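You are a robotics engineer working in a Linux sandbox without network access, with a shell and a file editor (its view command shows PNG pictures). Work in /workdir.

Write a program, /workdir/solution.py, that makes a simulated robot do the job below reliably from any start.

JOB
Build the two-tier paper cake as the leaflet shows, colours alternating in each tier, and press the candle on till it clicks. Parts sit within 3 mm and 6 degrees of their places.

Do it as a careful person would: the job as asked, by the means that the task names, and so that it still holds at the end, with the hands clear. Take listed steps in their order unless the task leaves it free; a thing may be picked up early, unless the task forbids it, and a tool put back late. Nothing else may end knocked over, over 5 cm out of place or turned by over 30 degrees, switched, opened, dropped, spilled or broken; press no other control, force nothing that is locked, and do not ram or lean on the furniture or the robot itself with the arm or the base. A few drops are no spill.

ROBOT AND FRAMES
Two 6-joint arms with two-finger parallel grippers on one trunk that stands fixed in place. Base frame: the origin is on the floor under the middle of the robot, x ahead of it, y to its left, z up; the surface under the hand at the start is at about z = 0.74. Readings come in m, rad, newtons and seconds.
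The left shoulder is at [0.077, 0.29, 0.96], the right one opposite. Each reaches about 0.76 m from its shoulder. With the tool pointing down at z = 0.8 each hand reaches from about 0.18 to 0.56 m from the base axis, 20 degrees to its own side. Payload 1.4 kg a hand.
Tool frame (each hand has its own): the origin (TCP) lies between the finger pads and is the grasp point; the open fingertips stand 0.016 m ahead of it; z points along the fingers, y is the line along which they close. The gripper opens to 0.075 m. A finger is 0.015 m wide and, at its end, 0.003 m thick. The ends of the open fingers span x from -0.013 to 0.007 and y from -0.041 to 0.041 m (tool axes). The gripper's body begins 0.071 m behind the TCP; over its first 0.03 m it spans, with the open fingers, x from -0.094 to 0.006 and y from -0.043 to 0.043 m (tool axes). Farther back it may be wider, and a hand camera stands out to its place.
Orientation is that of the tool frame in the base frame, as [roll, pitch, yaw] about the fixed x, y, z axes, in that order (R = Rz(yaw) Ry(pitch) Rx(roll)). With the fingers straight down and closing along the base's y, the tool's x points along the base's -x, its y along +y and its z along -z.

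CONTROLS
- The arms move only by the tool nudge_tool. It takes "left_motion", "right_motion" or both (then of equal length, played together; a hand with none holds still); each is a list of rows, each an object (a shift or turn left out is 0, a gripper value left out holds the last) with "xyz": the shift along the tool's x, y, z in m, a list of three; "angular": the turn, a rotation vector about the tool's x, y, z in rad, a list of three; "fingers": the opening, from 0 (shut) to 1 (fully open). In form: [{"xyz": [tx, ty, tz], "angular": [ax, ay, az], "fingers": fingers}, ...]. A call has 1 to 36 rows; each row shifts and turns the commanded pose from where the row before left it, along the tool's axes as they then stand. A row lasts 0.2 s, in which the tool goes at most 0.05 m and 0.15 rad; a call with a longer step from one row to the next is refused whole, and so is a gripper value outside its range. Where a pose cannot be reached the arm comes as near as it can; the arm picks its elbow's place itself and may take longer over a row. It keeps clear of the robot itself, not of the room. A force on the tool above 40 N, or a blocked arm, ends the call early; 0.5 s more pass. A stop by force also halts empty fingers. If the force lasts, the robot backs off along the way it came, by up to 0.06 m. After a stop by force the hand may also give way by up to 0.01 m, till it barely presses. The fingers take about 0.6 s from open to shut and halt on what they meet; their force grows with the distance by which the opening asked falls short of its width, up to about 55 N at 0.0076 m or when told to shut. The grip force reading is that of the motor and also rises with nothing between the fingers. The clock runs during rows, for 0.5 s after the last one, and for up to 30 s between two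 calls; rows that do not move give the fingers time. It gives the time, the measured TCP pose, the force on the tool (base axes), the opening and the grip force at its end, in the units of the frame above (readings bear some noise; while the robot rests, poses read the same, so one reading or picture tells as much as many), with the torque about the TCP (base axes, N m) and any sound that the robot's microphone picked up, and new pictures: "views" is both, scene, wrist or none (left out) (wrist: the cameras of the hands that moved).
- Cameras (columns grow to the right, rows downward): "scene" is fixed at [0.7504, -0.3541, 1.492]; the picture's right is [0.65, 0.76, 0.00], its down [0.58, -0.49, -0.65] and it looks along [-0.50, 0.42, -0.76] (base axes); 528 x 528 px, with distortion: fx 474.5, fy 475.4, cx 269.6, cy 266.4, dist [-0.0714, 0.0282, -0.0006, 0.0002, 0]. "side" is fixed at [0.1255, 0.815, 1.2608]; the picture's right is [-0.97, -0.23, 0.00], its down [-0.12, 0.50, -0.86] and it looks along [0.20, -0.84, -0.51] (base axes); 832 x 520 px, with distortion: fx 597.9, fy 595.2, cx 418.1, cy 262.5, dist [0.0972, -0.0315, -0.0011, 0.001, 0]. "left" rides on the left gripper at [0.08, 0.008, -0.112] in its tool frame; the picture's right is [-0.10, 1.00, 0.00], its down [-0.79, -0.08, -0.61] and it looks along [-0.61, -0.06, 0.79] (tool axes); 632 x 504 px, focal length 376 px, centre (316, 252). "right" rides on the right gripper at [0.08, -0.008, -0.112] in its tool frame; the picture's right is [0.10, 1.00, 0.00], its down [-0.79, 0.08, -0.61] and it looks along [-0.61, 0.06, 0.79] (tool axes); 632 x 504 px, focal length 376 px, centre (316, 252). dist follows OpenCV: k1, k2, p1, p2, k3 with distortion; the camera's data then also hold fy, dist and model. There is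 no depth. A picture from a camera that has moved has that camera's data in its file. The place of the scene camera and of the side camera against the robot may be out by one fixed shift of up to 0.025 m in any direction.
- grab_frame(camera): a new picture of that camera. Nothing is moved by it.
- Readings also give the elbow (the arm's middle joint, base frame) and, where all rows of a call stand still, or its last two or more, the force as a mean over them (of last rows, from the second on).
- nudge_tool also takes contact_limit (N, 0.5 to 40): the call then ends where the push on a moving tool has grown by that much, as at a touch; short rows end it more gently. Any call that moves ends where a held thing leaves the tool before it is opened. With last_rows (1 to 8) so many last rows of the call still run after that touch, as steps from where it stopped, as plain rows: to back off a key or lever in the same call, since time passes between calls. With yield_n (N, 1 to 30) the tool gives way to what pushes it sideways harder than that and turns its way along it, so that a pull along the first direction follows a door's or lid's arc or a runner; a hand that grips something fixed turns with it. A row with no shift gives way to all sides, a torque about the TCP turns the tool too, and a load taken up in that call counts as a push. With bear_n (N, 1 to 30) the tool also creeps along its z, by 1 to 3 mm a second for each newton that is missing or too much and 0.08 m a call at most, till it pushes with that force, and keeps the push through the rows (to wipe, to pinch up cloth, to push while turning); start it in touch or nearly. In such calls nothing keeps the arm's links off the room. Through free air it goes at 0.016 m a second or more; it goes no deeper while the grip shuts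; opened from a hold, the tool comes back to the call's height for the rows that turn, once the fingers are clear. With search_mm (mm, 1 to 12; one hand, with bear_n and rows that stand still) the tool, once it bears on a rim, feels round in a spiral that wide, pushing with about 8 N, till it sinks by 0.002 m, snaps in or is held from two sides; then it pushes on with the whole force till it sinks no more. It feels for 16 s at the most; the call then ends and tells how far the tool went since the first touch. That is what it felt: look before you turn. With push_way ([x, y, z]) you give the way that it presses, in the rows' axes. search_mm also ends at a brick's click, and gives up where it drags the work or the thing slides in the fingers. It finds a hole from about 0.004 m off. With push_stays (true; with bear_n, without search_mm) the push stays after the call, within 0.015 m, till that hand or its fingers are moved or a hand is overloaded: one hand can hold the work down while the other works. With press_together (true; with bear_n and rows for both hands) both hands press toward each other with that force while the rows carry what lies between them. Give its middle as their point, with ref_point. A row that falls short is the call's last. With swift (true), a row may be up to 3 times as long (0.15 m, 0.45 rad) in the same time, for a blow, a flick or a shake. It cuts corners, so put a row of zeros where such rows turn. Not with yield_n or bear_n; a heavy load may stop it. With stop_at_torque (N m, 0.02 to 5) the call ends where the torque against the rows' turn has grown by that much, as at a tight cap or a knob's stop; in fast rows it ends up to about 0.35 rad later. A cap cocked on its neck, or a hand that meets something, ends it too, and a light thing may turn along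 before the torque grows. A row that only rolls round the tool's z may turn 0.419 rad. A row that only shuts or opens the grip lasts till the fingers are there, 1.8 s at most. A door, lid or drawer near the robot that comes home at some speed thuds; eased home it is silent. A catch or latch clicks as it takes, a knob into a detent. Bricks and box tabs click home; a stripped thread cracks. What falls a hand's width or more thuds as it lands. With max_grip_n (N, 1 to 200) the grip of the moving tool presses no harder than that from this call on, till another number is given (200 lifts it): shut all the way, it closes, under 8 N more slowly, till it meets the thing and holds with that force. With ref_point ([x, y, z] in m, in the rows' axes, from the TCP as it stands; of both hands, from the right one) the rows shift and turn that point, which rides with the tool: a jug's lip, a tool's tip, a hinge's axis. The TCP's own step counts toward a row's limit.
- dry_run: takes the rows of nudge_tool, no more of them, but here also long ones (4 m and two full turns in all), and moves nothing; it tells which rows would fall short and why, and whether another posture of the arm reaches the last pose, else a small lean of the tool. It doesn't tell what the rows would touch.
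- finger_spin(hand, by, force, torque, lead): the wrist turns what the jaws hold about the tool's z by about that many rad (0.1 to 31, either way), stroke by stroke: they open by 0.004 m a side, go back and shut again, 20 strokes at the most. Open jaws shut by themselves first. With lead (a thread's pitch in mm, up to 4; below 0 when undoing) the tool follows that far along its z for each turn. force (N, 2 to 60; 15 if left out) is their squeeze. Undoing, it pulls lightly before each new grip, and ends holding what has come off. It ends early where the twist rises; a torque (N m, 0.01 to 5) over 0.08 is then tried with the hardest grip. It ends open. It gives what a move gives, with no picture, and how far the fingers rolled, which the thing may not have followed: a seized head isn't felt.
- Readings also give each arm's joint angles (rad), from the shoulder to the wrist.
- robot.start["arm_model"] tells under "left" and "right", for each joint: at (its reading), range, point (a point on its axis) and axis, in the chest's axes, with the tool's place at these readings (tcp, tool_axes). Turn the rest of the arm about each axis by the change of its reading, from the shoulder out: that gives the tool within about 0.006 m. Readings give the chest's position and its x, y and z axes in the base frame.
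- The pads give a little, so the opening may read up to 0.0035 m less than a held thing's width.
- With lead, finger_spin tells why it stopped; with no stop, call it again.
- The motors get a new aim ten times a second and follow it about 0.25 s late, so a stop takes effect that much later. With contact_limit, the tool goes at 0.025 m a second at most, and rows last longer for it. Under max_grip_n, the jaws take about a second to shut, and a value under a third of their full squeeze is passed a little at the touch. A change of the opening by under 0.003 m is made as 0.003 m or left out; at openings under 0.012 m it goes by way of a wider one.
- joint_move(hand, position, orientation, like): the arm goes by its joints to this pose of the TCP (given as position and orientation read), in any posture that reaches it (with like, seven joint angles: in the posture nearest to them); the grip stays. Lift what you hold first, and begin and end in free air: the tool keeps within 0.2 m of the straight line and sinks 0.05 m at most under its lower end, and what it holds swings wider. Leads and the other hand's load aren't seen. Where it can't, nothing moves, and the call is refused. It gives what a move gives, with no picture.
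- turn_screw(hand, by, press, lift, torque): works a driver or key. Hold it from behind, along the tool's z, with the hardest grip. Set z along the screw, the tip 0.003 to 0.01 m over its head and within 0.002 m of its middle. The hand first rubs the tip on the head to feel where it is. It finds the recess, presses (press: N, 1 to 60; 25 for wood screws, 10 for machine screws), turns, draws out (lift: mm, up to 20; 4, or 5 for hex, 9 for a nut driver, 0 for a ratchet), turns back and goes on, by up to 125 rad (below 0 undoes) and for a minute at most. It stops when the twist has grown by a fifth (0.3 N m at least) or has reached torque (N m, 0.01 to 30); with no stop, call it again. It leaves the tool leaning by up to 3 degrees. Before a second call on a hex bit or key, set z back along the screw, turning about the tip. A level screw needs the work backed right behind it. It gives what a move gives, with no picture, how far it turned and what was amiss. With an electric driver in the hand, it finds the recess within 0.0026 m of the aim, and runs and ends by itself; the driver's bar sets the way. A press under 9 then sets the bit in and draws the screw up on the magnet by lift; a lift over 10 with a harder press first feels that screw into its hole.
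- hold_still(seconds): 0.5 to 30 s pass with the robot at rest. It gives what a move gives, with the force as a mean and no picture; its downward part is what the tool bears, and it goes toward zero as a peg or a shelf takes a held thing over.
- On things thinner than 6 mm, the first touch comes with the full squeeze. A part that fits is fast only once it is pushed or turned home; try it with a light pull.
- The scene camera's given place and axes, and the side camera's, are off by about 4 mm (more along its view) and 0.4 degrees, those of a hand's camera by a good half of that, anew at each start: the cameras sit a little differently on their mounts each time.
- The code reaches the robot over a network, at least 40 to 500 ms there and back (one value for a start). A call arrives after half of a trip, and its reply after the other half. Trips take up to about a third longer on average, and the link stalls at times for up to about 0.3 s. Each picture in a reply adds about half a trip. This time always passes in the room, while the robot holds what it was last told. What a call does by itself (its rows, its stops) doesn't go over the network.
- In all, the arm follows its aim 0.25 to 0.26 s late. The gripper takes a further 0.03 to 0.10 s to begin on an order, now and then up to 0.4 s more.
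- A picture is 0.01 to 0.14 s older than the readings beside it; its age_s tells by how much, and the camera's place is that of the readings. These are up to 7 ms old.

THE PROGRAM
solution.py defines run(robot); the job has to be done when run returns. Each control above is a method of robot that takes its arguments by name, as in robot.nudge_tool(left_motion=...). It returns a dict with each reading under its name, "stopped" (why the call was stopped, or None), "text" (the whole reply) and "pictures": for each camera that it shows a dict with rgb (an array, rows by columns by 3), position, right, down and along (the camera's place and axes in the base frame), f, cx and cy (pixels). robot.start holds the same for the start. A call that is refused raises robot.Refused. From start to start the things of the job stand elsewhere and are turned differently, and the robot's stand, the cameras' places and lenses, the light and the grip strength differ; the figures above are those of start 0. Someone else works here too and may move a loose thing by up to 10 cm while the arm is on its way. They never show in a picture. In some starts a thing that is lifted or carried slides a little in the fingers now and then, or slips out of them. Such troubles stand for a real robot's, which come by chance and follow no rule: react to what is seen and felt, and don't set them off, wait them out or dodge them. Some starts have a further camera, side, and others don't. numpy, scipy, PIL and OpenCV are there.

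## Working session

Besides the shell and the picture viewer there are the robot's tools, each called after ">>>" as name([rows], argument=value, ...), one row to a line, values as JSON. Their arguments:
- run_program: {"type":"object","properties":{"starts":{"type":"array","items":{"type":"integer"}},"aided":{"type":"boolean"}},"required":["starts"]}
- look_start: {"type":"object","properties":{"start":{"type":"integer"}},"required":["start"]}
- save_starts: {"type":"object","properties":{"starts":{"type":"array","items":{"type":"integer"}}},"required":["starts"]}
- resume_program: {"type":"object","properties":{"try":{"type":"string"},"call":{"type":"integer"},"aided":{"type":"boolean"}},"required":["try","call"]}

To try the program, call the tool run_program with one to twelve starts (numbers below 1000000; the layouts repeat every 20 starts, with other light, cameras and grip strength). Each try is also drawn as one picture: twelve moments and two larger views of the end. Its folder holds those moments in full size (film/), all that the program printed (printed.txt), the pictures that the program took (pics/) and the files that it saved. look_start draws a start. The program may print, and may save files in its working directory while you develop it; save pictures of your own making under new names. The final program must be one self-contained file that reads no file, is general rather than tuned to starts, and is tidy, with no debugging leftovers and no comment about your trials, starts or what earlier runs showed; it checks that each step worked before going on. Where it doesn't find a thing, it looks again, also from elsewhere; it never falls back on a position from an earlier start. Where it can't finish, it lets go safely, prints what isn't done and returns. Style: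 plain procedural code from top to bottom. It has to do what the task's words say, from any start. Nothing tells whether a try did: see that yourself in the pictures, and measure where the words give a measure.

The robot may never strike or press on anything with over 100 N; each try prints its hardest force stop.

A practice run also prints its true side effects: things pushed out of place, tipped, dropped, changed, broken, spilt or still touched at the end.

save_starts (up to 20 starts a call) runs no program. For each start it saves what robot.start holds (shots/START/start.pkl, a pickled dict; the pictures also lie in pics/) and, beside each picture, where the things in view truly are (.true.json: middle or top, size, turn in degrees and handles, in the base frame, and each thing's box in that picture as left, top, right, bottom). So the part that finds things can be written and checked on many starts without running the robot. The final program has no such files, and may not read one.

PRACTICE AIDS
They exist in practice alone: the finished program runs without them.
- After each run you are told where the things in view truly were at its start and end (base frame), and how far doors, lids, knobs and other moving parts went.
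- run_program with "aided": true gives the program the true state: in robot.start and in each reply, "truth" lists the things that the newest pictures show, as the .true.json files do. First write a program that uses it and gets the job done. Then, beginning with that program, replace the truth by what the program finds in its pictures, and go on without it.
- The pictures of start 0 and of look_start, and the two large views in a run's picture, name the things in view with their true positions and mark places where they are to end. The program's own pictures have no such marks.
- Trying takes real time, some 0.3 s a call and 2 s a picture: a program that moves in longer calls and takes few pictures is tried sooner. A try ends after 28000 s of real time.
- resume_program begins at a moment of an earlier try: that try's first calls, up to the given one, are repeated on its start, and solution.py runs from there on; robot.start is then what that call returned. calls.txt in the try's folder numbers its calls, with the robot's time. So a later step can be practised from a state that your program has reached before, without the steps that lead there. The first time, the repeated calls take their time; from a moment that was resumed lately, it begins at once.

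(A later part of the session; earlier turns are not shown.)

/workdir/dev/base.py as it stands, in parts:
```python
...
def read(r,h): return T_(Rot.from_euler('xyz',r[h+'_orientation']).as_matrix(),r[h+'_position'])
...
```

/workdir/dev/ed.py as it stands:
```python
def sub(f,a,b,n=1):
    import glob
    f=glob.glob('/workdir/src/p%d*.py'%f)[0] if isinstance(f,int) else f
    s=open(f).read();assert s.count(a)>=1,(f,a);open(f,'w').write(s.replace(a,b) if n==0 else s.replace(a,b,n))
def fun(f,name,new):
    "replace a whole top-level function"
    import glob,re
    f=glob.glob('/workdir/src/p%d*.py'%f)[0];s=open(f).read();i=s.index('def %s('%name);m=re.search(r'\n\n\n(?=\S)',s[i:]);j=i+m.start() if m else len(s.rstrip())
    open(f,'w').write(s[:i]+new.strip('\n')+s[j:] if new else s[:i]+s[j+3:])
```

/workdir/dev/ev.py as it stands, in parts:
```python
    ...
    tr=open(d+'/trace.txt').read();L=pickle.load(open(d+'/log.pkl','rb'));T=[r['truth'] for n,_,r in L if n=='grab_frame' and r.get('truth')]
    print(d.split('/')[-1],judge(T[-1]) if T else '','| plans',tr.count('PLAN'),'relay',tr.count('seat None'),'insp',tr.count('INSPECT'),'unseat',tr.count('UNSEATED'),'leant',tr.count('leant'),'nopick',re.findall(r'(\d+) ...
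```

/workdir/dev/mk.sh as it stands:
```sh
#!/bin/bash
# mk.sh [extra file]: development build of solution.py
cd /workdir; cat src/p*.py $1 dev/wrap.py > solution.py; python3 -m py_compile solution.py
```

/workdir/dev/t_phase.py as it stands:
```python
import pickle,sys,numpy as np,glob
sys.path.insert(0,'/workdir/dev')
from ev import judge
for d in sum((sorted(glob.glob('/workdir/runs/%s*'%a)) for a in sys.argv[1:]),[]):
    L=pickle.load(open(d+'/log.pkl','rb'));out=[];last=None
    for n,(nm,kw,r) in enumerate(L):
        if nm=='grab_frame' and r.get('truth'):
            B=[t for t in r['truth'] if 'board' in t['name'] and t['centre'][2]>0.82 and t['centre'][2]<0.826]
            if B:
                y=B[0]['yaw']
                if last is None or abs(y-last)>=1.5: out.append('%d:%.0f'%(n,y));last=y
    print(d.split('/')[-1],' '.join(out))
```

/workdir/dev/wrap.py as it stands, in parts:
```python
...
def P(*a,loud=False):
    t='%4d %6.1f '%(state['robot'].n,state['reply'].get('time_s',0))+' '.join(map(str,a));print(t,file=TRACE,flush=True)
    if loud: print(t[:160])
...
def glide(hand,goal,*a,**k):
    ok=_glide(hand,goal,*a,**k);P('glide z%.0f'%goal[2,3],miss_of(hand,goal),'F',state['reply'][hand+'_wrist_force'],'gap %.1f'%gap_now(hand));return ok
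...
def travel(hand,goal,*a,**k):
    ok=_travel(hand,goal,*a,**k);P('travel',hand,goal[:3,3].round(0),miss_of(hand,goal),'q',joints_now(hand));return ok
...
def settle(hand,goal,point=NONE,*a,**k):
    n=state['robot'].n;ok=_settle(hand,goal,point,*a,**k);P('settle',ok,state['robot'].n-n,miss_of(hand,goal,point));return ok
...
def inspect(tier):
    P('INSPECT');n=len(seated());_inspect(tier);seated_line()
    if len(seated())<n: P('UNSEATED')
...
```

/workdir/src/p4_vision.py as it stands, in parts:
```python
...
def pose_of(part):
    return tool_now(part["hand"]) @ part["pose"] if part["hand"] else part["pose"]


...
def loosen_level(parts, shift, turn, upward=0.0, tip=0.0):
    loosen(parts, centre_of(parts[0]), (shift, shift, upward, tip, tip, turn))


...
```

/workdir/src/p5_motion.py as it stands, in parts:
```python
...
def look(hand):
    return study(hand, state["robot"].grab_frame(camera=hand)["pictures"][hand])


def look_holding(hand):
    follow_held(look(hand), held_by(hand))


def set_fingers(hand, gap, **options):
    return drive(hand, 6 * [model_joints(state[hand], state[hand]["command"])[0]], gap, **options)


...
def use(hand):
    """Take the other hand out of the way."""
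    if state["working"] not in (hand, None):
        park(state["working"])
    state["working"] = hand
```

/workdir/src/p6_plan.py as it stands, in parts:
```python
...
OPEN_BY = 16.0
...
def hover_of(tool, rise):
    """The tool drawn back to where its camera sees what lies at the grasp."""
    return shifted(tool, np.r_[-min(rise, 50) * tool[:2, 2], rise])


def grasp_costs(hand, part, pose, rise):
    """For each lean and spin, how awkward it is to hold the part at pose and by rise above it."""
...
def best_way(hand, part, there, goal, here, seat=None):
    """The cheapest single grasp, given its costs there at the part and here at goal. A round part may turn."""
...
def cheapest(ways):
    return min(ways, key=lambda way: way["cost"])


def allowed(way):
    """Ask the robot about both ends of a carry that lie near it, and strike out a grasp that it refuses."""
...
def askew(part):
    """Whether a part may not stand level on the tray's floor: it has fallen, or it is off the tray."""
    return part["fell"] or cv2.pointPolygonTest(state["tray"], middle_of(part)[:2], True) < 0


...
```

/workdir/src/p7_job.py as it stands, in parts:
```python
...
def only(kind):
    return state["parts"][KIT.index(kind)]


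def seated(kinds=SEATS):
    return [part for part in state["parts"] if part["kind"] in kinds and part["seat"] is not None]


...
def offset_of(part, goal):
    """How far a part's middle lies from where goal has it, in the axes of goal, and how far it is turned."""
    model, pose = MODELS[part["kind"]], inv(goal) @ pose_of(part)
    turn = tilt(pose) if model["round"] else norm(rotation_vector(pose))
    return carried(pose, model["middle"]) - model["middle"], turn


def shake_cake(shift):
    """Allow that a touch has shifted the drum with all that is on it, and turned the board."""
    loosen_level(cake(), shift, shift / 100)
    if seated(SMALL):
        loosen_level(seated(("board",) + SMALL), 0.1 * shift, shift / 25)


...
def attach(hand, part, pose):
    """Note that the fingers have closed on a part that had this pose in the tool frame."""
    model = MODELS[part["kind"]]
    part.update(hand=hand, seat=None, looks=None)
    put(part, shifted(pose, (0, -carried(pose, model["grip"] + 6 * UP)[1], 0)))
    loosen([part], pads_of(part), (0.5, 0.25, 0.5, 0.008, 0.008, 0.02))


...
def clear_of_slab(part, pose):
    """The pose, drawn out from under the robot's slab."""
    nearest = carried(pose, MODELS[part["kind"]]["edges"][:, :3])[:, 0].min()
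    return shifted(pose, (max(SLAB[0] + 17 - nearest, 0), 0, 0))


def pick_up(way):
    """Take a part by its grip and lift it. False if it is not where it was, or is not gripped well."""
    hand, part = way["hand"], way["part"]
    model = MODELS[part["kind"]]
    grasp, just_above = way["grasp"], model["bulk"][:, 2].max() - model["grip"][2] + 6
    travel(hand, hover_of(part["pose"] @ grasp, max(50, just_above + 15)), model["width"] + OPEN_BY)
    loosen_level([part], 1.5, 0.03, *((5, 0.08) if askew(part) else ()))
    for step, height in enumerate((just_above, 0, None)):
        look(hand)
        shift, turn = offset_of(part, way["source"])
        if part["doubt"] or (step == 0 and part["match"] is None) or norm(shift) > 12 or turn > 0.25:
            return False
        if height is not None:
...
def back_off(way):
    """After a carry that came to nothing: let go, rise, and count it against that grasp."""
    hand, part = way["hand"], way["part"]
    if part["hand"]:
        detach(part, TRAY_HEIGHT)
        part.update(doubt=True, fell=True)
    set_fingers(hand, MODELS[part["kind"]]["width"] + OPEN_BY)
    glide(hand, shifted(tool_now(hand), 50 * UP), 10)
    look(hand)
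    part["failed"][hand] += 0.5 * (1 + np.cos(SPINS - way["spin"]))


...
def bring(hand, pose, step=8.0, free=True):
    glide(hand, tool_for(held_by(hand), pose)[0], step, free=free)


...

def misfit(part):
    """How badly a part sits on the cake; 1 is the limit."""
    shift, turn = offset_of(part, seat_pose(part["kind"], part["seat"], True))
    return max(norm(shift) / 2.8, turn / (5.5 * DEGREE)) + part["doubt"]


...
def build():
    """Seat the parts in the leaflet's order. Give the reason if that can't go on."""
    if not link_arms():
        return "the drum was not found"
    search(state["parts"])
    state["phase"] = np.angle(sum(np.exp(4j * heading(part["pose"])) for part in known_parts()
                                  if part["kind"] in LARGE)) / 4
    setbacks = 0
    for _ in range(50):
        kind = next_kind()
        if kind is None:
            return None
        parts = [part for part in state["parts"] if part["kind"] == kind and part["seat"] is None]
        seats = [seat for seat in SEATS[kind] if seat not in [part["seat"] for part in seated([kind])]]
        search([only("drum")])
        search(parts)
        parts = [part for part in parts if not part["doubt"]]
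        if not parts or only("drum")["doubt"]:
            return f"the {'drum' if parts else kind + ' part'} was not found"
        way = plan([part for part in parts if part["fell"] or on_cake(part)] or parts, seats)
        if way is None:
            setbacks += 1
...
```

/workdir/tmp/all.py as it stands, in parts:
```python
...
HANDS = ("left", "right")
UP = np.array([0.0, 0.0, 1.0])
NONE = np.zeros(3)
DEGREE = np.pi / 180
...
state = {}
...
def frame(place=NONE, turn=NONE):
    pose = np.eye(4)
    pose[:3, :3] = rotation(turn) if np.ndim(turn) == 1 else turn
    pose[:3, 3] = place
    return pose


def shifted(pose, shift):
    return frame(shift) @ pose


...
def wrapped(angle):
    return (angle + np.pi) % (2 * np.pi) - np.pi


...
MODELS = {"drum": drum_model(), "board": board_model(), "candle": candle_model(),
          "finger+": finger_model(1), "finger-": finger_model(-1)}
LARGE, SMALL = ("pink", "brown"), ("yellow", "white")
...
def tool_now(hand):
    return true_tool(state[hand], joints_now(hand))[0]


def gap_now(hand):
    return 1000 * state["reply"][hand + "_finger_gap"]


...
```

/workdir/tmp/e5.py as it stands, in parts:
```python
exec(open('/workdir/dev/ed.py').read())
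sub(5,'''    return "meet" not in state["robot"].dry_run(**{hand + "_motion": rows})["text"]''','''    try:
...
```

>>> run_program(starts=[111,31,51,133], aided=true)

```text
start 111: the program ran to its end; ended at 1127 s after 646 calls; force stops 0; side effects: none; picture: runs/026_start111/film.png
truly, at the start (base frame, m): gold cake drum middle [0.326, 0.06, 0.804], turned -88.0 degrees; large pink cake wedge middle [0.2, 0.223, 0.772], turned 2.0 degrees; large brown cake wedge middle [0.2, 0.303, 0.772], turned -178.0 degrees; large pink cake wedge middle [0.294, 0.307, 0.772], turned 2.0 degrees; large brown cake wedge middle [0.193, 0.383, 0.772], turned 2.0 degrees; large pink cake wedge middle [0.294, 0.387, 0.772], turned -178.0 degrees; large brown cake wedge middle [0.301, 0.227, 0.772], turned -178.0 degrees; large pink cake wedge middle [0.395, 0.231, 0.772], turned 2.0 degrees; large brown cake wedge middle [0.395, 0.311, 0.772], turned -178.0 degrees; small tier board middle [0.387, -0.238, 0.778], turned -88.0 degrees; small yellow cake wedge middle [0.211, -0.118, 0.768], turned 11.0 degrees; small white cake wedge middle [0.214, -0.197, 0.768], turned -5.0 degrees; small yellow cake wedge middle [0.281, -0.114, 0.768], turned -9.0 degrees; small white cake wedge middle [0.217, -0.277, 0.768], turned 8.0 degrees; small yellow cake wedge middle [0.287, -0.275, 0.768], turned 14.0 degrees; small white cake wedge middle [0.284, -0.194, 0.768], turned -2.0 degrees
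truly, at the end (base frame, m): gold cake drum middle [0.326, 0.06, 0.804], turned -88.0 degrees; large pink cake wedge middle [0.324, 0.109, 0.784], turned 92.0 degrees; large brown cake wedge middle [0.363, 0.027, 0.784], turned -43.0 degrees; large pink cake wedge middle [0.328, 0.011, 0.784], turned -88.0 degrees; large brown cake wedge middle [0.293, 0.024, 0.784], turned -133.0 degrees; large pink cake wedge middle [0.277, 0.059, 0.784], turned -178.0 degrees; large brown cake wedge middle [0.29, 0.094, 0.784], turned 137.0 degrees; large pink cake wedge middle [0.375, 0.062, 0.784], turned 2.0 degrees; large brown cake wedge middle [0.361, 0.096, 0.784], turned 47.0 degrees; small tier board middle [0.327, 0.059, 0.823], turned -147.0 degrees; small yellow cake wedge middle [0.327, 0.028, 0.824], turned -88.0 degrees; small white cake wedge middle [0.354, 0.046, 0.824], turned -29.0 degrees; small yellow cake wedge middle [0.354, 0.077, 0.824], turned 31.0 degrees; small white cake wedge middle [0.3, 0.043, 0.824], turned -148.0 degrees; small yellow cake wedge middle [0.298, 0.075, 0.824], turned 152.0 degrees; small white cake wedge middle [0.326, 0.09, 0.824], turned 92.0 degrees
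The cake is built and the candle is on.
calls 646 cpu 119

start 31: the program ran to its end; ended at 1130 s after 658 calls; force stops 0; side effects: none; picture: runs/026_start31/film.png
truly, at the start (base frame, m): gold cake drum middle [0.326, 0.06, 0.804], turned -88.0 degrees; large pink cake wedge middle [0.2, 0.223, 0.772], turned 2.0 degrees; large brown cake wedge middle [0.2, 0.303, 0.772], turned -178.0 degrees; large pink cake wedge middle [0.294, 0.307, 0.772], turned 2.0 degrees; large brown cake wedge middle [0.193, 0.383, 0.772], turned 2.0 degrees; large pink cake wedge middle [0.294, 0.387, 0.772], turned -178.0 degrees; large brown cake wedge middle [0.301, 0.227, 0.772], turned -178.0 degrees; large pink cake wedge middle [0.395, 0.231, 0.772], turned 2.0 degrees; large brown cake wedge middle [0.395, 0.311, 0.772], turned -178.0 degrees; small tier board middle [0.387, -0.238, 0.778], turned -88.0 degrees; small yellow cake wedge middle [0.211, -0.118, 0.768], turned 11.0 degrees; small white cake wedge middle [0.214, -0.197, 0.768], turned -5.0 degrees; small yellow cake wedge middle [0.281, -0.114, 0.768], turned -9.0 degrees; small white cake wedge middle [0.217, -0.277, 0.768], turned 8.0 degrees; small yellow cake wedge middle [0.287, -0.275, 0.768], turned 14.0 degrees; small white cake wedge middle [0.284, -0.194, 0.768], turned -2.0 degrees
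truly, at the end (base frame, m): gold cake drum middle [0.326, 0.06, 0.804], turned -88.0 degrees; large pink cake wedge middle [0.326, 0.109, 0.784], turned 91.0 degrees; large brown cake wedge middle [0.362, 0.025, 0.784], turned -44.0 degrees; large pink cake wedge middle [0.327, 0.01, 0.784], turned -89.0 degrees; large brown cake wedge middle [0.292, 0.024, 0.784], turned -134.0 degrees; large pink cake wedge middle [0.276, 0.059, 0.784], turned -179.0 degrees; large brown cake wedge middle [0.361, 0.095, 0.784], turned 46.0 degrees; large pink cake wedge middle [0.376, 0.06, 0.784], turned 1.0 degrees; large brown cake wedge middle [0.29, 0.095, 0.784], turned 136.0 degrees; small tier board middle [0.326, 0.06, 0.823], turned -147.0 degrees; small yellow cake wedge middle [0.328, 0.029, 0.824], turned -88.0 degrees; small white cake wedge middle [0.3, 0.044, 0.824], turned -148.0 degrees; small yellow cake wedge middle [0.354, 0.077, 0.824], turned 32.0 degrees; small white cake wedge middle [0.354, 0.046, 0.824], turned -28.0 degrees; small yellow cake wedge middle [0.298, 0.075, 0.824], turned 152.0 degrees; small white cake wedge middle [0.325, 0.091, 0.824], turned 92.0 degrees
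The cake is built and the candle is on.
calls 658 cpu 121

start 51: the program ran to its end; ended at 1225 s after 723 calls; force stops 0; side effects: none; picture: runs/026_start51/film.png
truly, at the start (base frame, m): gold cake drum middle [0.326, 0.06, 0.804], turned -88.0 degrees; large pink cake wedge middle [0.2, 0.223, 0.772], turned 2.0 degrees; large brown cake wedge middle [0.2, 0.303, 0.772], turned -178.0 degrees; large pink cake wedge middle [0.294, 0.307, 0.772], turned 2.0 degrees; large brown cake wedge middle [0.193, 0.382, 0.772], turned 2.0 degrees; large pink cake wedge middle [0.294, 0.387, 0.772], turned -178.0 degrees; large brown cake wedge middle [0.301, 0.227, 0.772], turned -178.0 degrees; large pink cake wedge middle [0.396, 0.231, 0.772], turned 2.0 degrees; large brown cake wedge middle [0.396, 0.311, 0.772], turned -178.0 degrees; small tier board middle [0.387, -0.238, 0.778], turned -88.0 degrees; small yellow cake wedge middle [0.211, -0.118, 0.768], turned 11.0 degrees; small white cake wedge middle [0.214, -0.197, 0.768], turned -5.0 degrees; small yellow cake wedge middle [0.281, -0.114, 0.768], turned -9.0 degrees; small white cake wedge middle [0.217, -0.277, 0.768], turned 8.0 degrees; small yellow cake wedge middle [0.287, -0.275, 0.768], turned 14.0 degrees; small white cake wedge middle [0.284, -0.194, 0.768], turned -2.0 degrees
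truly, at the end (base frame, m): gold cake drum middle [0.326, 0.06, 0.804], turned -88.0 degrees; large pink cake wedge middle [0.324, 0.109, 0.784], turned 93.0 degrees; large brown cake wedge middle [0.36, 0.097, 0.784], turned 48.0 degrees; large pink cake wedge middle [0.328, 0.011, 0.784], turned -87.0 degrees; large brown cake wedge middle [0.293, 0.024, 0.784], turned -132.0 degrees; large pink cake wedge middle [0.277, 0.058, 0.784], turned -177.0 degrees; large brown cake wedge middle [0.289, 0.093, 0.784], turned 138.0 degrees; large pink cake wedge middle [0.375, 0.062, 0.784], turned 3.0 degrees; large brown cake wedge middle [0.362, 0.026, 0.784], turned -43.0 degrees; small tier board middle [0.326, 0.059, 0.823], turned -147.0 degrees; small yellow cake wedge middle [0.298, 0.075, 0.824], turned 150.0 degrees; small white cake wedge middle [0.354, 0.045, 0.824], turned -29.0 degrees; small yellow cake wedge middle [0.326, 0.028, 0.824], turned -88.0 degrees; small white cake wedge middle [0.299, 0.043, 0.824], turned -150.0 degrees; small yellow cake wedge middle [0.354, 0.075, 0.824], turned 30.0 degrees; small white cake wedge middle [0.326, 0.09, 0.824], turned 90.0 degrees
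the brown part slipped out of the fingers
The cake is built and the candle is on.
calls 723 cpu 147

start 133: the program ran to its end; ended at 1537 s after 797 calls; force stops 0; side effects: none; picture: runs/026_start133/film.png
truly, at the start (base frame, m): gold cake drum middle [0.55, 0.11, 0.804], turned -90.0 degrees; large pink cake wedge middle [0.43, 0.278, 0.772], turned 0.0 degrees; large brown cake wedge middle [0.434, 0.358, 0.772], turned -180.0 degrees; large pink cake wedge middle [0.528, 0.358, 0.772], turned 0.0 degrees; large brown cake wedge middle [0.43, 0.438, 0.772], turned 0.0 degrees; large pink cake wedge middle [0.532, 0.438, 0.772], turned -180.0 degrees; large brown cake wedge middle [0.532, 0.278, 0.772], turned -180.0 degrees; large pink cake wedge middle [0.626, 0.278, 0.772], turned 0.0 degrees; large brown cake wedge middle [0.63, 0.358, 0.772], turned 180.0 degrees; small tier board middle [0.622, -0.194, 0.778], turned 171.0 degrees; small yellow cake wedge middle [0.427, -0.062, 0.768], turned 9.0 degrees; small white cake wedge middle [0.427, -0.142, 0.768], turned -7.0 degrees; small yellow cake wedge middle [0.497, -0.061, 0.768], turned -11.0 degrees; small white cake wedge middle [0.427, -0.222, 0.768], turned 6.0 degrees; small yellow cake wedge middle [0.495, -0.178, 0.768], turned -148.0 degrees; small white cake wedge middle [0.657, -0.073, 0.768], turned 1.0 degrees
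truly, at the end (base frame, m): gold cake drum middle [0.55, 0.11, 0.804], turned -90.0 degrees; large pink cake wedge middle [0.548, 0.16, 0.784], turned 91.0 degrees; large brown cake wedge middle [0.583, 0.146, 0.784], turned 46.0 degrees; large pink cake wedge middle [0.501, 0.11, 0.784], turned -180.0 degrees; large brown cake wedge middle [0.585, 0.076, 0.784], turned -45.0 degrees; large pink cake wedge middle [0.55, 0.06, 0.784], turned -90.0 degrees; large brown cake wedge middle [0.514, 0.145, 0.784], turned 136.0 degrees; large pink cake wedge middle [0.6, 0.111, 0.784], turned 0.0 degrees; large brown cake wedge middle [0.514, 0.075, 0.784], turned -135.0 degrees; small tier board middle [0.55, 0.111, 0.823], turned -157.0 degrees; small yellow cake wedge middle [0.521, 0.123, 0.824], turned 155.0 degrees; small white cake wedge middle [0.578, 0.098, 0.824], turned -23.0 degrees; small yellow cake wedge middle [0.575, 0.129, 0.824], turned 36.0 degrees; small white cake wedge middle [0.547, 0.142, 0.824], turned 96.0 degrees; small yellow cake wedge middle [0.553, 0.079, 0.824], turned -85.0 degrees; small white cake wedge middle [0.524, 0.092, 0.824], turned -144.0 degrees
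The cake is built and the candle is on.
calls 797 cpu 155
```

```bash
cd /workdir && export OMP_NUM_THREADS=1; python3 dev/ev.py 026 | cut -c1-330; python3 dev/t_phase.py 026; for s in 111 31 51; do grep -E "PLAN.*None" runs/026_start$s/trace.txt | cut -c1-100; done; grep -h RISE runs/026*/trace.txt | awk '$5>1.9' | cut -c1-80
```

```text
026_start111  large 8/8 max 1.3mm 0.0deg tilt 0 small 6/6 max 2.0mm 0.9deg tilt 0 phase -0.1 | plans 18 relay 2 insp 3 unseat 0 leant 0 nopick [] slip [] stop [] reach [] heard [('634', 'snap')] ['misfits []'] ['The cake is built and the candle is on.', 'calls 646 cpu 119']
026_start133  large 8/8 max 1.6mm 0.8deg tilt 0 small 6/6 max 1.3mm 1.1deg tilt 0 phase 5.1 | plans 20 relay 3 insp 4 unseat 0 leant 0 nopick ['617'] slip [] stop [] reach [] heard [('785', 'snap')] ['misfits []'] ['The cake is built and the candle is on.', 'calls 797 cpu 155']
026_start31  large 8/8 max 0.8mm 0.3deg tilt 0 small 6/6 max 1.2mm 0.3deg tilt 0 phase 1.6 | plans 19 relay 2 insp 4 unseat 0 leant 0 nopick ['597'] slip [] stop [] reach [] heard [('646', 'snap')] ['misfits []'] ['The cake is built and the candle is on.', 'calls 658 cpu 121']
026_start51  large 8/8 max 0.8mm 0.6deg tilt 0 small 6/6 max 1.7mm 1.3deg tilt 0 phase -1.7 | plans 22 relay 4 insp 3 unseat 0 leant 0 nopick ['216', '507'] slip ['197'] stop [] reach [] heard [('711', 'snap')] ['misfits []'] ['The cake is built and the candle is on.', 'calls 723 cpu 147']
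026_start111 397:-148
026_start133 342:-160 463:-157
026_start31 383:-148
026_start51 469:-148
 291  482.8 PLAN left brown#7 seat None lean 26 spin 177 cost -1.00 cpu 9.2
 317  530.3 PLAN left brown#7 seat None lean 26 spin 180 cost 3.76 cpu 8.8
 284  461.7 PLAN left brown#8 seat None lean 26 spin 178 cost -1.00 cpu 9.3
 307  506.0 PLAN left brown#8 seat None lean 26 spin 180 cost 3.76 cpu 9.1
 202  339.0 PLAN left brown#5 seat None lean 0 spin 285 cost 2.88 cpu 9.0
 220  377.4 PLAN left brown#5 seat None lean 0 spin 75 cost 2.95 cpu 9.1
 338  569.6 PLAN left brown#7 seat None lean 26 spin 176 cost -1.00 cpu 9.7
 369  620.5 PLAN left brown#7 seat None lean 26 spin 150 cost 3.69 cpu 9.7
```

```bash
cd /workdir && cat > tmp/e.py <<'E'
exec(open('/workdir/dev/ed.py').read())
fun(7,'pick_up','''
def close_on(way):
    """Close the fingers on a part's grip and give its pose in the tool frame. None if it has moved or is missed."""
    hand, part, grasp = way["hand"], way["part"], way["grasp"]
    model = MODELS[part["kind"]]
    just_above = model["bulk"][:, 2].max() - model["grip"][2] + 6
    use(hand)
    travel(hand, hover_of(part["pose"] @ grasp, max(50, just_above + 15)), model["width"] + OPEN_BY)
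    loosen_level([part], 1.5, 0.03, *((5, 0.08) if askew(part) else ()))
    for step, height in enumerate((just_above, 0, None)):
        look(hand)
        shift, turn = offset_of(part, way["source"])
        if part["doubt"] or (step == 0 and part["match"] is None) or norm(shift) > 12 or turn > 0.25:
            return None
        if height is not None:
            glide(hand, shifted(part["pose"] @ grasp, height * UP), 6)
    settle(hand, part["pose"] @ grasp, NONE, 1.2, 1.3)
    pose = inv(tool_now(hand)) @ part["pose"]
    if norm((pose @ grasp)[:3, 3]) > 4.5:
        return None
    set_fingers(hand, 0, max_grip_n=10)
    if abs(gap_now(hand) - model["width"]) > 3.5:
        loosen_level([part], 4, 0.1)
        return None
    return pose


def pick_up(way):
    """Grip a part and lift it. False if that did not work."""
    hand, part, pose = way["hand"], way["part"], close_on(way)
    if pose is None:
        return False
    attach(hand, part, pose)
    look_holding(hand)
    place = pose_of(part)
    drawn = clear_of_slab(part, place)
    if norm(drawn - place) > 1:
        bring(hand, shifted(place, 9 * UP), 3)
        bring(hand, shifted(drawn, 11 * UP), 4)
    bring(hand, shifted(drawn, 20 * UP), 6)
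    return True
''')
sub(7,'''    hand, part = way["hand"], way["part"]
    use(hand)
    try:''','''    hand, part = way["hand"], way["part"]
    try:''')
sub(7,'''def misfit(part):''','''def twist_of_tiers():
    """How far the upper tier has to turn to stand to the lower one as in the leaflet."""
    return wrapped(phase_of(LARGE) - phase_of(SMALL))


def turn_board():
    """Take the board by the top of its tube, above the wedges, and turn the upper tier right."""
    board = only("board")
    costs = {hand: grasp_costs(hand, board, shifted(board["pose"], 6 * UP), 50) + board["failed"][hand]
             for hand in HANDS}
    way = cheapest(best_way(hand, board, costs[hand], board["pose"], costs[hand]) for hand in HANDS)
    hand, way["grasp"] = way["hand"], shifted(way["grasp"], 6 * UP)
    if way["cost"] == np.inf or not allowed(way):
        return
    if close_on(way) is not None:
        turn = board["pose"] @ frame(NONE, twist_of_tiers() * UP) @ inv(board["pose"])
        glide(hand, turn @ tool_now(hand), free=False)
        for part in seated(SMALL):
            part["pose"] = turn @ part["pose"]
    shake_cake(1.5)
    back_off(way)


def misfit(part):''')
sub(7,'''    setbacks = 0
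''','''    setbacks = turns = 0
''')
sub(7,'''        parts = [part for part in state["parts"] if part["kind"] == kind and part["seat"] is None]
        seats''','''        if kind == "candle" and abs(twist_of_tiers()) > 2.5 * DEGREE and turns < 3:
            turns += 1
            turn_board()
            inspect(SMALL)
            continue
        parts = [part for part in state["parts"] if part["kind"] == kind and part["seat"] is None]
        seats''')
sub(7,'''"""After a carry that came to nothing: let go, rise, and count it against that grasp."""''','''"""Let go and rise with no part set in place, and count it against that grasp."""''')
E
python3 tmp/e.py; cat >> dev/wrap.py <<'E'
_turn_board=turn_board
def turn_board():
    P('TURN %.1f'%(twist_of_tiers()/DEGREE));_turn_board();P('TURNED %.1f'%(twist_of_tiers()/DEGREE))
E
cat > dev/x7.py <<'E'


_phase_of=phase_of
def phase_of(tier,seat=None):
    return _phase_of(tier,seat)+(0.11 if tier==SMALL and not seated(SMALL) else 0)
E
sed -i "s/'unseat',tr.count('UNSEATED'),/'unseat',tr.count('UNSEATED'),'turn',re.findall(r'TURN(?:ED)? (\\\\S+)',tr),/" dev/ev.py; bash dev/mk.sh dev/x7.py
```

```text
(no output)
```

>>> run_program(starts=[140,153,159,142,145,154], aided=true)

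```text
start 140: the program ran to its end; ended at 1131 s after 672 calls; force stops 0; side effects: none; picture: runs/027_start140/film.png
truly, at the start (base frame, m): gold cake drum middle [0.27, 0.071, 0.804], turned 4.0 degrees; large pink cake wedge middle [0.211, 0.233, 0.772], turned 1.0 degrees; large brown cake wedge middle [0.213, 0.313, 0.772], turned -179.0 degrees; large pink cake wedge middle [0.307, 0.315, 0.772], turned 1.0 degrees; large brown cake wedge middle [0.208, 0.393, 0.772], turned 1.0 degrees; large pink cake wedge middle [0.309, 0.395, 0.772], turned -179.0 degrees; large brown cake wedge middle [0.312, 0.235, 0.772], turned -179.0 degrees; large pink cake wedge middle [0.407, 0.237, 0.772], turned 1.0 degrees; large brown cake wedge middle [0.409, 0.318, 0.772], turned -179.0 degrees; small tier board middle [0.389, -0.231, 0.778], turned -89.0 degrees; small yellow cake wedge middle [0.215, -0.107, 0.768], turned 10.0 degrees; small white cake wedge middle [0.217, -0.186, 0.768], turned -6.0 degrees; small yellow cake wedge middle [0.285, -0.105, 0.768], turned -10.0 degrees; small white cake wedge middle [0.219, -0.267, 0.768], turned 7.0 degrees; small yellow cake wedge middle [0.289, -0.266, 0.768], turned 13.0 degrees; small white cake wedge middle [0.287, -0.185, 0.768], turned -3.0 degrees
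truly, at the end (base frame, m): gold cake drum middle [0.27, 0.07, 0.804], turned 4.0 degrees; large pink cake wedge middle [0.269, 0.12, 0.784], turned 91.0 degrees; large brown cake wedge middle [0.236, 0.034, 0.784], turned -133.0 degrees; large pink cake wedge middle [0.272, 0.02, 0.784], turned -88.0 degrees; large brown cake wedge middle [0.304, 0.106, 0.784], turned 43.0 degrees; large pink cake wedge middle [0.22, 0.068, 0.784], turned -178.0 degrees; large brown cake wedge middle [0.306, 0.035, 0.784], turned -43.0 degrees; large pink cake wedge middle [0.319, 0.071, 0.784], turned 1.0 degrees; large brown cake wedge middle [0.233, 0.104, 0.784], turned 138.0 degrees; small tier board middle [0.271, 0.071, 0.823], turned 53.0 degrees; small yellow cake wedge middle [0.297, 0.087, 0.824], turned 31.0 degrees; small white cake wedge middle [0.243, 0.054, 0.824], turned -148.0 degrees; small yellow cake wedge middle [0.272, 0.039, 0.824], turned -89.0 degrees; small white cake wedge middle [0.298, 0.056, 0.824], turned -29.0 degrees; small yellow cake wedge middle [0.243, 0.085, 0.824], turned 150.0 degrees; small white cake wedge middle [0.27, 0.102, 0.824], turned 92.0 degrees
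The cake is built and the candle is on.
calls 672 cpu 94

start 153: the program ran to its end; ended at 1373 s after 661 calls; force stops 0; side effects: none; picture: runs/027_start153/film.png
truly, at the start (base frame, m): gold cake drum middle [0.55, 0.11, 0.804], turned -90.0 degrees; large pink cake wedge middle [0.43, 0.278, 0.772], turned 0.0 degrees; large brown cake wedge middle [0.433, 0.358, 0.772], turned -180.0 degrees; large pink cake wedge middle [0.528, 0.358, 0.772], turned 0.0 degrees; large brown cake wedge middle [0.43, 0.438, 0.772], turned 0.0 degrees; large pink cake wedge middle [0.531, 0.438, 0.772], turned -180.0 degrees; large brown cake wedge middle [0.532, 0.278, 0.772], turned -180.0 degrees; large pink cake wedge middle [0.626, 0.278, 0.772], turned 0.0 degrees; large brown cake wedge middle [0.629, 0.358, 0.772], turned -180.0 degrees; small tier board middle [0.622, -0.193, 0.778], turned 171.0 degrees; small yellow cake wedge middle [0.427, -0.062, 0.768], turned 9.0 degrees; small white cake wedge middle [0.427, -0.141, 0.768], turned -7.0 degrees; small yellow cake wedge middle [0.497, -0.061, 0.768], turned -11.0 degrees; small white cake wedge middle [0.427, -0.222, 0.768], turned 6.0 degrees; small yellow cake wedge middle [0.496, -0.178, 0.768], turned -148.0 degrees; small white cake wedge middle [0.657, -0.073, 0.768], turned 1.0 degrees
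truly, at the end (base frame, m): gold cake drum middle [0.55, 0.11, 0.804], turned -90.0 degrees; large pink cake wedge middle [0.499, 0.111, 0.784], turned -180.0 degrees; large brown cake wedge middle [0.583, 0.146, 0.784], turned 46.0 degrees; large pink cake wedge middle [0.547, 0.16, 0.784], turned 91.0 degrees; large brown cake wedge middle [0.584, 0.075, 0.784], turned -45.0 degrees; large pink cake wedge middle [0.55, 0.061, 0.784], turned -90.0 degrees; large brown cake wedge middle [0.513, 0.145, 0.784], turned 136.0 degrees; large pink cake wedge middle [0.599, 0.111, 0.784], turned 0.0 degrees; large brown cake wedge middle [0.513, 0.076, 0.784], turned -135.0 degrees; small tier board middle [0.55, 0.11, 0.823], turned -160.0 degrees; small yellow cake wedge middle [0.521, 0.122, 0.824], turned 157.0 degrees; small white cake wedge middle [0.579, 0.098, 0.824], turned -21.0 degrees; small yellow cake wedge middle [0.575, 0.129, 0.824], turned 37.0 degrees; small white cake wedge middle [0.526, 0.092, 0.824], turned -144.0 degrees; small yellow cake wedge middle [0.554, 0.08, 0.824], turned -84.0 degrees; small white cake wedge middle [0.546, 0.14, 0.824], turned 97.0 degrees
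The cake is built and the candle is on.
calls 661 cpu 132

start 159: the program ran to its end; ended at 1207 s after 651 calls; force stops 0; side effects: none; picture: runs/027_start159/film.png
truly, at the start (base frame, m): gold cake drum middle [0.512, 0.069, 0.804], turned 102.0 degrees; large pink cake wedge middle [0.436, 0.242, 0.772], turned -2.0 degrees; large brown cake wedge middle [0.442, 0.322, 0.772], turned 178.0 degrees; large pink cake wedge middle [0.537, 0.318, 0.772], turned -2.0 degrees; large brown cake wedge middle [0.442, 0.402, 0.772], turned -2.0 degrees; large pink cake wedge middle [0.543, 0.398, 0.772], turned 178.0 degrees; large brown cake wedge middle [0.537, 0.238, 0.772], turned 178.0 degrees; large pink cake wedge middle [0.632, 0.235, 0.772], turned -2.0 degrees; large brown cake wedge middle [0.638, 0.315, 0.772], turned 178.0 degrees; small tier board middle [0.587, -0.232, 0.778], turned -92.0 degrees; small yellow cake wedge middle [0.42, -0.098, 0.768], turned 7.0 degrees; small white cake wedge middle [0.418, -0.178, 0.768], turned -9.0 degrees; small yellow cake wedge middle [0.49, -0.1, 0.768], turned -13.0 degrees; small white cake wedge middle [0.415, -0.258, 0.768], turned 4.0 degrees; small yellow cake wedge middle [0.485, -0.261, 0.768], turned 10.0 degrees; small white cake wedge middle [0.488, -0.18, 0.768], turned -6.0 degrees
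truly, at the end (base frame, m): gold cake drum middle [0.512, 0.069, 0.804], turned 102.0 degrees; large pink cake wedge middle [0.513, 0.118, 0.784], turned 88.0 degrees; large brown cake wedge middle [0.548, 0.103, 0.784], turned 44.0 degrees; large pink cake wedge middle [0.463, 0.07, 0.784], turned 178.0 degrees; large brown cake wedge middle [0.546, 0.033, 0.784], turned -47.0 degrees; large pink cake wedge middle [0.51, 0.019, 0.784], turned -92.0 degrees; large brown cake wedge middle [0.477, 0.106, 0.784], turned 134.0 degrees; large pink cake wedge middle [0.561, 0.067, 0.784], turned -1.0 degrees; large brown cake wedge middle [0.476, 0.034, 0.784], turned -137.0 degrees; small tier board middle [0.513, 0.069, 0.823], turned -59.0 degrees; small yellow cake wedge middle [0.541, 0.084, 0.824], turned 25.0 degrees; small white cake wedge middle [0.539, 0.054, 0.824], turned -35.0 degrees; small yellow cake wedge middle [0.512, 0.038, 0.824], turned -94.0 degrees; small white cake wedge middle [0.514, 0.101, 0.824], turned 88.0 degrees; small yellow cake wedge middle [0.487, 0.086, 0.824], turned 147.0 degrees; small white cake wedge middle [0.486, 0.054, 0.824], turned -154.0 degrees
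The cake is built and the candle is on.
calls 651 cpu 131

start 142: the program ran to its end; ended at 1285 s after 623 calls; force stops 0; side effects: none; picture: runs/027_start142/film.png
truly, at the start (base frame, m): gold cake drum middle [0.493, 0.075, 0.804], turned -92.0 degrees; large pink cake wedge middle [0.379, 0.247, 0.772], turned -2.0 degrees; large brown cake wedge middle [0.385, 0.327, 0.772], turned 178.0 degrees; large pink cake wedge middle [0.479, 0.323, 0.772], turned -2.0 degrees; large brown cake wedge middle [0.384, 0.407, 0.772], turned -2.0 degrees; large pink cake wedge middle [0.485, 0.403, 0.772], turned 178.0 degrees; large brown cake wedge middle [0.48, 0.243, 0.772], turned 178.0 degrees; large pink cake wedge middle [0.575, 0.24, 0.772], turned -2.0 degrees; large brown cake wedge middle [0.581, 0.32, 0.772], turned 178.0 degrees; small tier board middle [0.557, -0.248, 0.778], turned -78.0 degrees; small yellow cake wedge middle [0.364, -0.093, 0.768], turned 7.0 degrees; small white cake wedge middle [0.362, -0.173, 0.768], turned -9.0 degrees; small yellow cake wedge middle [0.434, -0.095, 0.768], turned -13.0 degrees; small white cake wedge middle [0.359, -0.253, 0.768], turned 4.0 degrees; small yellow cake wedge middle [0.429, -0.256, 0.768], turned 10.0 degrees; small white cake wedge middle [0.432, -0.175, 0.768], turned -6.0 degrees
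truly, at the end (base frame, m): gold cake drum middle [0.493, 0.075, 0.804], turned -92.0 degrees; large pink cake wedge middle [0.494, 0.124, 0.784], turned 88.0 degrees; large brown cake wedge middle [0.455, 0.041, 0.784], turned -138.0 degrees; large pink cake wedge middle [0.444, 0.078, 0.784], turned 177.0 degrees; large brown cake wedge middle [0.524, 0.037, 0.784], turned -49.0 degrees; large pink cake wedge middle [0.489, 0.025, 0.784], turned -94.0 degrees; large brown cake wedge middle [0.459, 0.112, 0.784], turned 133.0 degrees; large pink cake wedge middle [0.542, 0.072, 0.784], turned -3.0 degrees; large brown cake wedge middle [0.529, 0.108, 0.784], turned 43.0 degrees; small tier board middle [0.493, 0.074, 0.823], turned -35.0 degrees; small yellow cake wedge middle [0.466, 0.092, 0.824], turned 147.0 degrees; small white cake wedge middle [0.493, 0.105, 0.824], turned 87.0 degrees; small yellow cake wedge middle [0.491, 0.043, 0.824], turned -94.0 degrees; small white cake wedge middle [0.465, 0.061, 0.824], turned -154.0 degrees; small yellow cake wedge middle [0.52, 0.088, 0.824], turned 28.0 degrees; small white cake wedge middle [0.519, 0.057, 0.824], turned -32.0 degrees
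The cake is built and the candle is on.
calls 623 cpu 97

start 145: the program ran to its end; ended at 1094 s after 546 calls; force stops 0; side effects: none; picture: runs/027_start145/film.png
truly, at the start (base frame, m): gold cake drum middle [0.383, 0.175, 0.804], turned -17.0 degrees; large pink cake wedge middle [0.298, 0.342, 0.772], turned 2.0 degrees; large brown cake wedge middle [0.298, 0.422, 0.772], turned -178.0 degrees; large pink cake wedge middle [0.393, 0.426, 0.772], turned 2.0 degrees; large brown cake wedge middle [0.291, 0.502, 0.772], turned 2.0 degrees; large pink cake wedge middle [0.393, 0.506, 0.772], turned -178.0 degrees; large brown cake wedge middle [0.399, 0.346, 0.772], turned -178.0 degrees; large pink cake wedge middle [0.494, 0.35, 0.772], turned 2.0 degrees; large brown cake wedge middle [0.494, 0.43, 0.772], turned -178.0 degrees; small tier board middle [0.5, -0.133, 0.778], turned -11.0 degrees; small yellow cake wedge middle [0.309, 0.002, 0.768], turned 11.0 degrees; small white cake wedge middle [0.312, -0.077, 0.768], turned -5.0 degrees; small yellow cake wedge middle [0.379, 0.006, 0.768], turned -9.0 degrees; small white cake wedge middle [0.315, -0.158, 0.768], turned 8.0 degrees; small yellow cake wedge middle [0.385, -0.155, 0.768], turned 14.0 degrees; small white cake wedge middle [0.382, -0.075, 0.768], turned -2.0 degrees
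truly, at the end (base frame, m): gold cake drum middle [0.383, 0.175, 0.804], turned -17.0 degrees; large pink cake wedge middle [0.433, 0.178, 0.784], turned 2.0 degrees; large brown cake wedge middle [0.419, 0.141, 0.784], turned -42.0 degrees; large pink cake wedge middle [0.385, 0.126, 0.784], turned -88.0 degrees; large brown cake wedge middle [0.417, 0.211, 0.784], turned 47.0 degrees; large pink cake wedge middle [0.333, 0.174, 0.784], turned -178.0 degrees; large brown cake wedge middle [0.346, 0.21, 0.784], turned 137.0 degrees; large pink cake wedge middle [0.382, 0.225, 0.784], turned 92.0 degrees; large brown cake wedge middle [0.349, 0.139, 0.784], turned -133.0 degrees; small tier board middle [0.384, 0.175, 0.823], turned 9.0 degrees; small yellow cake wedge middle [0.385, 0.144, 0.824], turned -89.0 degrees; small white cake wedge middle [0.358, 0.159, 0.824], turned -148.0 degrees; small yellow cake wedge middle [0.411, 0.191, 0.824], turned 31.0 degrees; small white cake wedge middle [0.412, 0.16, 0.824], turned -29.0 degrees; small yellow cake wedge middle [0.356, 0.19, 0.824], turned 152.0 degrees; small white cake wedge middle [0.383, 0.206, 0.824], turned 91.0 degrees
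The cake is built and the candle is on.
calls 546 cpu 83

start 154: the program ran to its end; ended at 1430 s after 692 calls; force stops 0; side effects: none; picture: runs/027_start154/film.png
truly, at the start (base frame, m): gold cake drum middle [0.505, 0.076, 0.804], turned -90.0 degrees; large pink cake wedge middle [0.386, 0.245, 0.772], turned 0.0 degrees; large brown cake wedge middle [0.39, 0.325, 0.772], turned 180.0 degrees; large pink cake wedge middle [0.485, 0.324, 0.772], turned 0.0 degrees; large brown cake wedge middle [0.387, 0.405, 0.772], turned 0.0 degrees; large pink cake wedge middle [0.488, 0.404, 0.772], turned 180.0 degrees; large brown cake wedge middle [0.488, 0.244, 0.772], turned 180.0 degrees; large pink cake wedge middle [0.582, 0.244, 0.772], turned 0.0 degrees; large brown cake wedge middle [0.586, 0.324, 0.772], turned 180.0 degrees; small tier board middle [0.552, -0.224, 0.778], turned -90.0 degrees; small yellow cake wedge middle [0.381, -0.096, 0.768], turned 9.0 degrees; small white cake wedge middle [0.381, -0.175, 0.768], turned -7.0 degrees; small yellow cake wedge middle [0.451, -0.095, 0.768], turned -11.0 degrees; small white cake wedge middle [0.381, -0.255, 0.768], turned 6.0 degrees; small yellow cake wedge middle [0.451, -0.256, 0.768], turned 12.0 degrees; small white cake wedge middle [0.451, -0.175, 0.768], turned -4.0 degrees
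truly, at the end (base frame, m): gold cake drum middle [0.505, 0.076, 0.804], turned -90.0 degrees; large pink cake wedge middle [0.505, 0.026, 0.784], turned -90.0 degrees; large brown cake wedge middle [0.541, 0.11, 0.784], turned 44.0 degrees; large pink cake wedge middle [0.506, 0.127, 0.784], turned 89.0 degrees; large brown cake wedge middle [0.54, 0.042, 0.784], turned -45.0 degrees; large pink cake wedge middle [0.455, 0.077, 0.784], turned 180.0 degrees; large brown cake wedge middle [0.471, 0.041, 0.784], turned -135.0 degrees; large pink cake wedge middle [0.555, 0.076, 0.784], turned -1.0 degrees; large brown cake wedge middle [0.471, 0.111, 0.784], turned 134.0 degrees; small tier board middle [0.506, 0.076, 0.823], turned -66.0 degrees; small yellow cake wedge middle [0.535, 0.091, 0.824], turned 28.0 degrees; small white cake wedge middle [0.534, 0.06, 0.824], turned -31.0 degrees; small yellow cake wedge middle [0.508, 0.045, 0.824], turned -91.0 degrees; small white cake wedge middle [0.505, 0.107, 0.824], turned 88.0 degrees; small yellow cake wedge middle [0.478, 0.093, 0.824], turned 149.0 degrees; small white cake wedge middle [0.479, 0.061, 0.824], turned -154.0 degrees
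The cake is built and the candle is on.
calls 692 cpu 123
```

```bash
cd /workdir && export OMP_NUM_THREADS=1; python3 dev/ev.py 027 | cut -c1-290;  grep -v " dry " runs/027_start153/trace.txt | sed -n '/TURN /,$p' | cut -c1-150 | head -30;  grep -v " dry " runs/027_start159/trace.txt | sed -n '/TURN /,/PLAN/p' | cut -c1-150 | grep -v look| head -30
```

```text
027_start140  large 8/8 max 1.0mm 3.7deg tilt 0 small 6/6 max 1.2mm 1.8deg tilt 0 phase 0.1 | plans 16 relay 0 insp 4 unseat 0 turn ['-10.3', '-0.4'] leant 0 nopick [] slip [] stop [] reach [] heard [('660', 'snap')] ['misfits []'] ['The cake is built and the candle is on.', 'calls 672 cpu
027_start142  large 8/8 max 2.2mm 1.3deg tilt 0 small 6/6 max 2.4mm 1.0deg tilt 0 phase 0.3 | plans 19 relay 1 insp 4 unseat 0 turn ['-2.6', '-0.5'] leant 0 nopick ['362', '371'] slip [] stop [] reach [] heard [('612', 'snap')] ['misfits []'] ['The cake is built and the candle is on.', 'ca
027_start145  large 8/8 max 1.5mm 1.2deg tilt 0 small 6/6 max 2.1mm 0.6deg tilt 0 phase -0.2 | plans 17 relay 0 insp 4 unseat 0 turn ['-10.6', '-0.3'] leant 0 nopick ['232'] slip [] stop [] reach [] heard [('537', 'snap')] ['misfits []'] ['The cake is built and the candle is on.', 'calls 5
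027_start153  large 8/8 max 2.7mm 0.5deg tilt 0 small 6/6 max 1.7mm 1.6deg tilt 0 phase 6.9 | plans 20 relay 3 insp 6 unseat 0 turn ['-6.9', '-6.9', '-6.9', '-6.9', '-6.9', '-6.9'] leant 0 nopick ['52'] slip [] stop [] reach [] heard [('652', 'snap')] ['misfits []'] ['The cake is built and
027_start154  large 8/8 max 1.6mm 0.6deg tilt 0 small 6/6 max 3.0mm 4.2deg tilt 0 phase 0.5 | plans 20 relay 2 insp 6 unseat 0 turn ['-11.6', '-0.5'] leant 0 nopick ['440', '456'] slip [] stop [] reach [] heard [('680', 'snap')] ['misfits []'] ['The cake is built and the candle is on.', 'c
027_start159  large 8/8 max 1.4mm 0.6deg tilt 0 small 6/6 max 2.0mm 3.4deg tilt 0 phase -0.0 | plans 19 relay 2 insp 6 unseat 0 turn ['-8.8', '-8.8', '-8.8', '-0.2'] leant 0 nopick ['366'] slip [] stop [] reach [] heard [('639', 'snap')] ['misfits []'] ['The cake is built and the candle is
 615 1279.9 TURN -6.9
 615 1279.9 TURNED -6.9
 615 1279.9 INSPECT
 616 1282.8 travel left [514.  84. 899.] [-1.7 -0.9  0.  -0.1  0.4 -0. ] q [0.42 0.85 0.91 1.16 1.65 0.61]
 617 1282.8 look left 0:0.75 1:0.81 3:0.65 4:0.79 5:0.74 8:0.58 9:0.75 10:0.68 11:0.75 12:0.63 13:0.72 14:0.56 15:0.67 16:0.73 
 617 1282.8 SEATED 1:1.4/0.3 2:0.5/0.7 3:0.6/0.6 4:2.1/0.5 5:1.2/0.3 6:1.2/0.3 7:1.6/1.6 8:2.0/0.8 9:0.7/0.0 10:0.5/0.7 11:0.6/0.4 12:0.4/1.1 13:1.2/2
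 617 1282.8 TURN -6.9
 617 1282.8 TURNED -6.9
 617 1282.8 INSPECT
 618 1285.5 travel left [514.  84. 899.] [-0.5  0.4 -1.1  0.1  0.2 -0.1] q [0.42 0.85 0.91 1.16 1.66 0.61]
 619 1285.5 look left 0:0.78 1:0.81 3:0.65 4:0.79 5:0.75 8:0.58 9:0.76 10:0.69 11:0.76 12:0.65 13:0.71 14:0.56 15:0.68 16:0.73 
 619 1285.5 SEATED 1:1.4/0.3 2:0.5/0.7 3:0.6/0.6 4:2.1/0.5 5:1.2/0.3 6:1.2/0.3 7:1.6/1.6 8:2.0/0.8 9:0.7/0.0 10:0.6/0.8 11:0.6/0.4 12:0.5/1.1 13:1.3/2
 619 1285.5 TURN -6.9
 619 1285.5 TURNED -6.9
 619 1285.5 INSPECT
 620 1288.6 travel left [514.  84. 899.] [ 0.4 -1.  -1.4 -0.1  0.   0. ] q [0.42 0.85 0.91 1.15 1.66 0.61]
 621 1288.6 look left 0:0.76 1:0.82 3:0.65 4:0.77 5:0.73 8:0.58 9:0.74 10:0.69 11:0.76 12:0.66 13:0.73 14:0.61 15:0.67 16:0.71 
 621 1288.6 SEATED 1:1.4/0.3 2:0.5/0.7 3:0.6/0.6 4:2.1/0.5 5:1.2/0.3 6:1.2/0.3 7:1.6/1.6 8:2.0/0.8 9:0.7/0.0 10:0.5/0.7 11:0.6/0.4 12:0.5/1.0 13:1.2/1
 621 1288.6 PLAN left candle#16 seat 0 lean -45 spin 345 cost 3.99 cpu 1.9
 622 1295.9 travel left [581. -68. 849.] [-2.3  0.7 -2.9  0.   0.9  0. ] q [0.67 0.94 1.11 0.3  1.82 0.34]
 623 1295.9 look left 3:0.72 6:0.68 16:0.72 
 624 1299.3 glide z834 [-0.1 -1.7 -1.4 -0.1  0.2 -0.4] F [0.3, -0.9, -0.7] gap 30.0
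 625 1299.3 look left 16:0.73 
 626 1303.5 glide z768 [-0.  -2.   0.6 -0.  -0.  -0.3] F [2.1, -2.0, 0.0] gap 30.0
 627 1303.5 look left 16:0.48 
 630 1309.0 settle True 3 [-0.3  0.  -1.2  0.1  0.2 -0.2]
 632 1312.2 look left  held [10.9 -0.  19.9] [ -17.9 -134.2    7.3]
 633 1315.1 glide z787 [-0.5  0.8 -4.5  0.3  0.3  0.1] F [2.5, -2.1, 0.3] gap 14.3
 633 1315.1 PICK True gap 14.3 11.2
 634 1321.8 travel left [557. 103. 913.] [-0.5  0.5  0.6 -0.   0.   0.2] q [ 0.33  0.44  1.7   0.17  1.41 -0.11]
 590 1097.4 TURN -8.8
 590 1097.4 TURNED -8.8
 590 1097.4 INSPECT
 591 1099.8 travel left [454.  63. 899.] [ 0.1 -0.9  0.4  0.1 -0.2 -0.1] q [0.55 0.82 0.97 1.18 1.71 0.65]
 592 1099.8 SEATED 1:1.0/0.2 2:0.9/0.3 3:1.0/0.4 4:0.6/0.1 5:1.1/0.4 6:1.1/0.2 7:1.2/0.2 8:1.0/0.5 9:0.7/0.1 10:0.4/3.5 11:0.8/2.5 12:0.6/0.2 13:0.6/0
 592 1099.8 TURN -8.8
 593 1102.8 travel left [486.  76. 903.] [-1.3  1.1 -1.9  0.2  0.2  0. ] q [0.51 0.8  1.   1.05 1.74 0.49]
 595 1105.4 glide z877 [-0.9  0.8  0.   0.1  0.5 -0.1] F [0.4, -0.5, -0.4] gap 36.1
 597 1108.0 glide z853 [ 1.4 -1.   2.5 -0.3 -0.3 -0.2] F [-2.6, 1.3, 0.1] gap 36.1
 602 1113.8 settle True 4 [-0.9  0.4  0.1  0.4 -0.1 -0.1]
 604 1118.3 glide z853 [ 0.7 -0.8  0.2  0.1 -0.1  0.2] F [2.8, -1.2, 0.3] gap 20.2
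 606 1122.7 glide z903 [ 0.  -0.5  0.3  0.1  0.  -0.1] F [-1.5, 0.9, -0.6] gap 37.0
 607 1122.7 TURNED -0.2
 607 1122.7 INSPECT
 608 1125.5 travel left [454.  63. 899.] [-0.2  0.7 -1.6  0.1  0.2 -0.5] q [0.54 0.82 0.97 1.18 1.71 0.64]
 609 1125.5 SEATED 1:1.0/0.2 2:0.8/0.3 3:1.0/0.4 4:0.6/0.1 5:1.1/0.4 6:1.1/0.2 7:1.2/0.2 8:0.9/0.5 9:0.5/0.1 10:0.3/2.5 11:0.6/2.5 12:0.5/0.2 13:0.6/0
 609 1125.5 PLAN right candle#16 seat 0 lean -33 spin 15 cost 2.73 cpu 0.4
```

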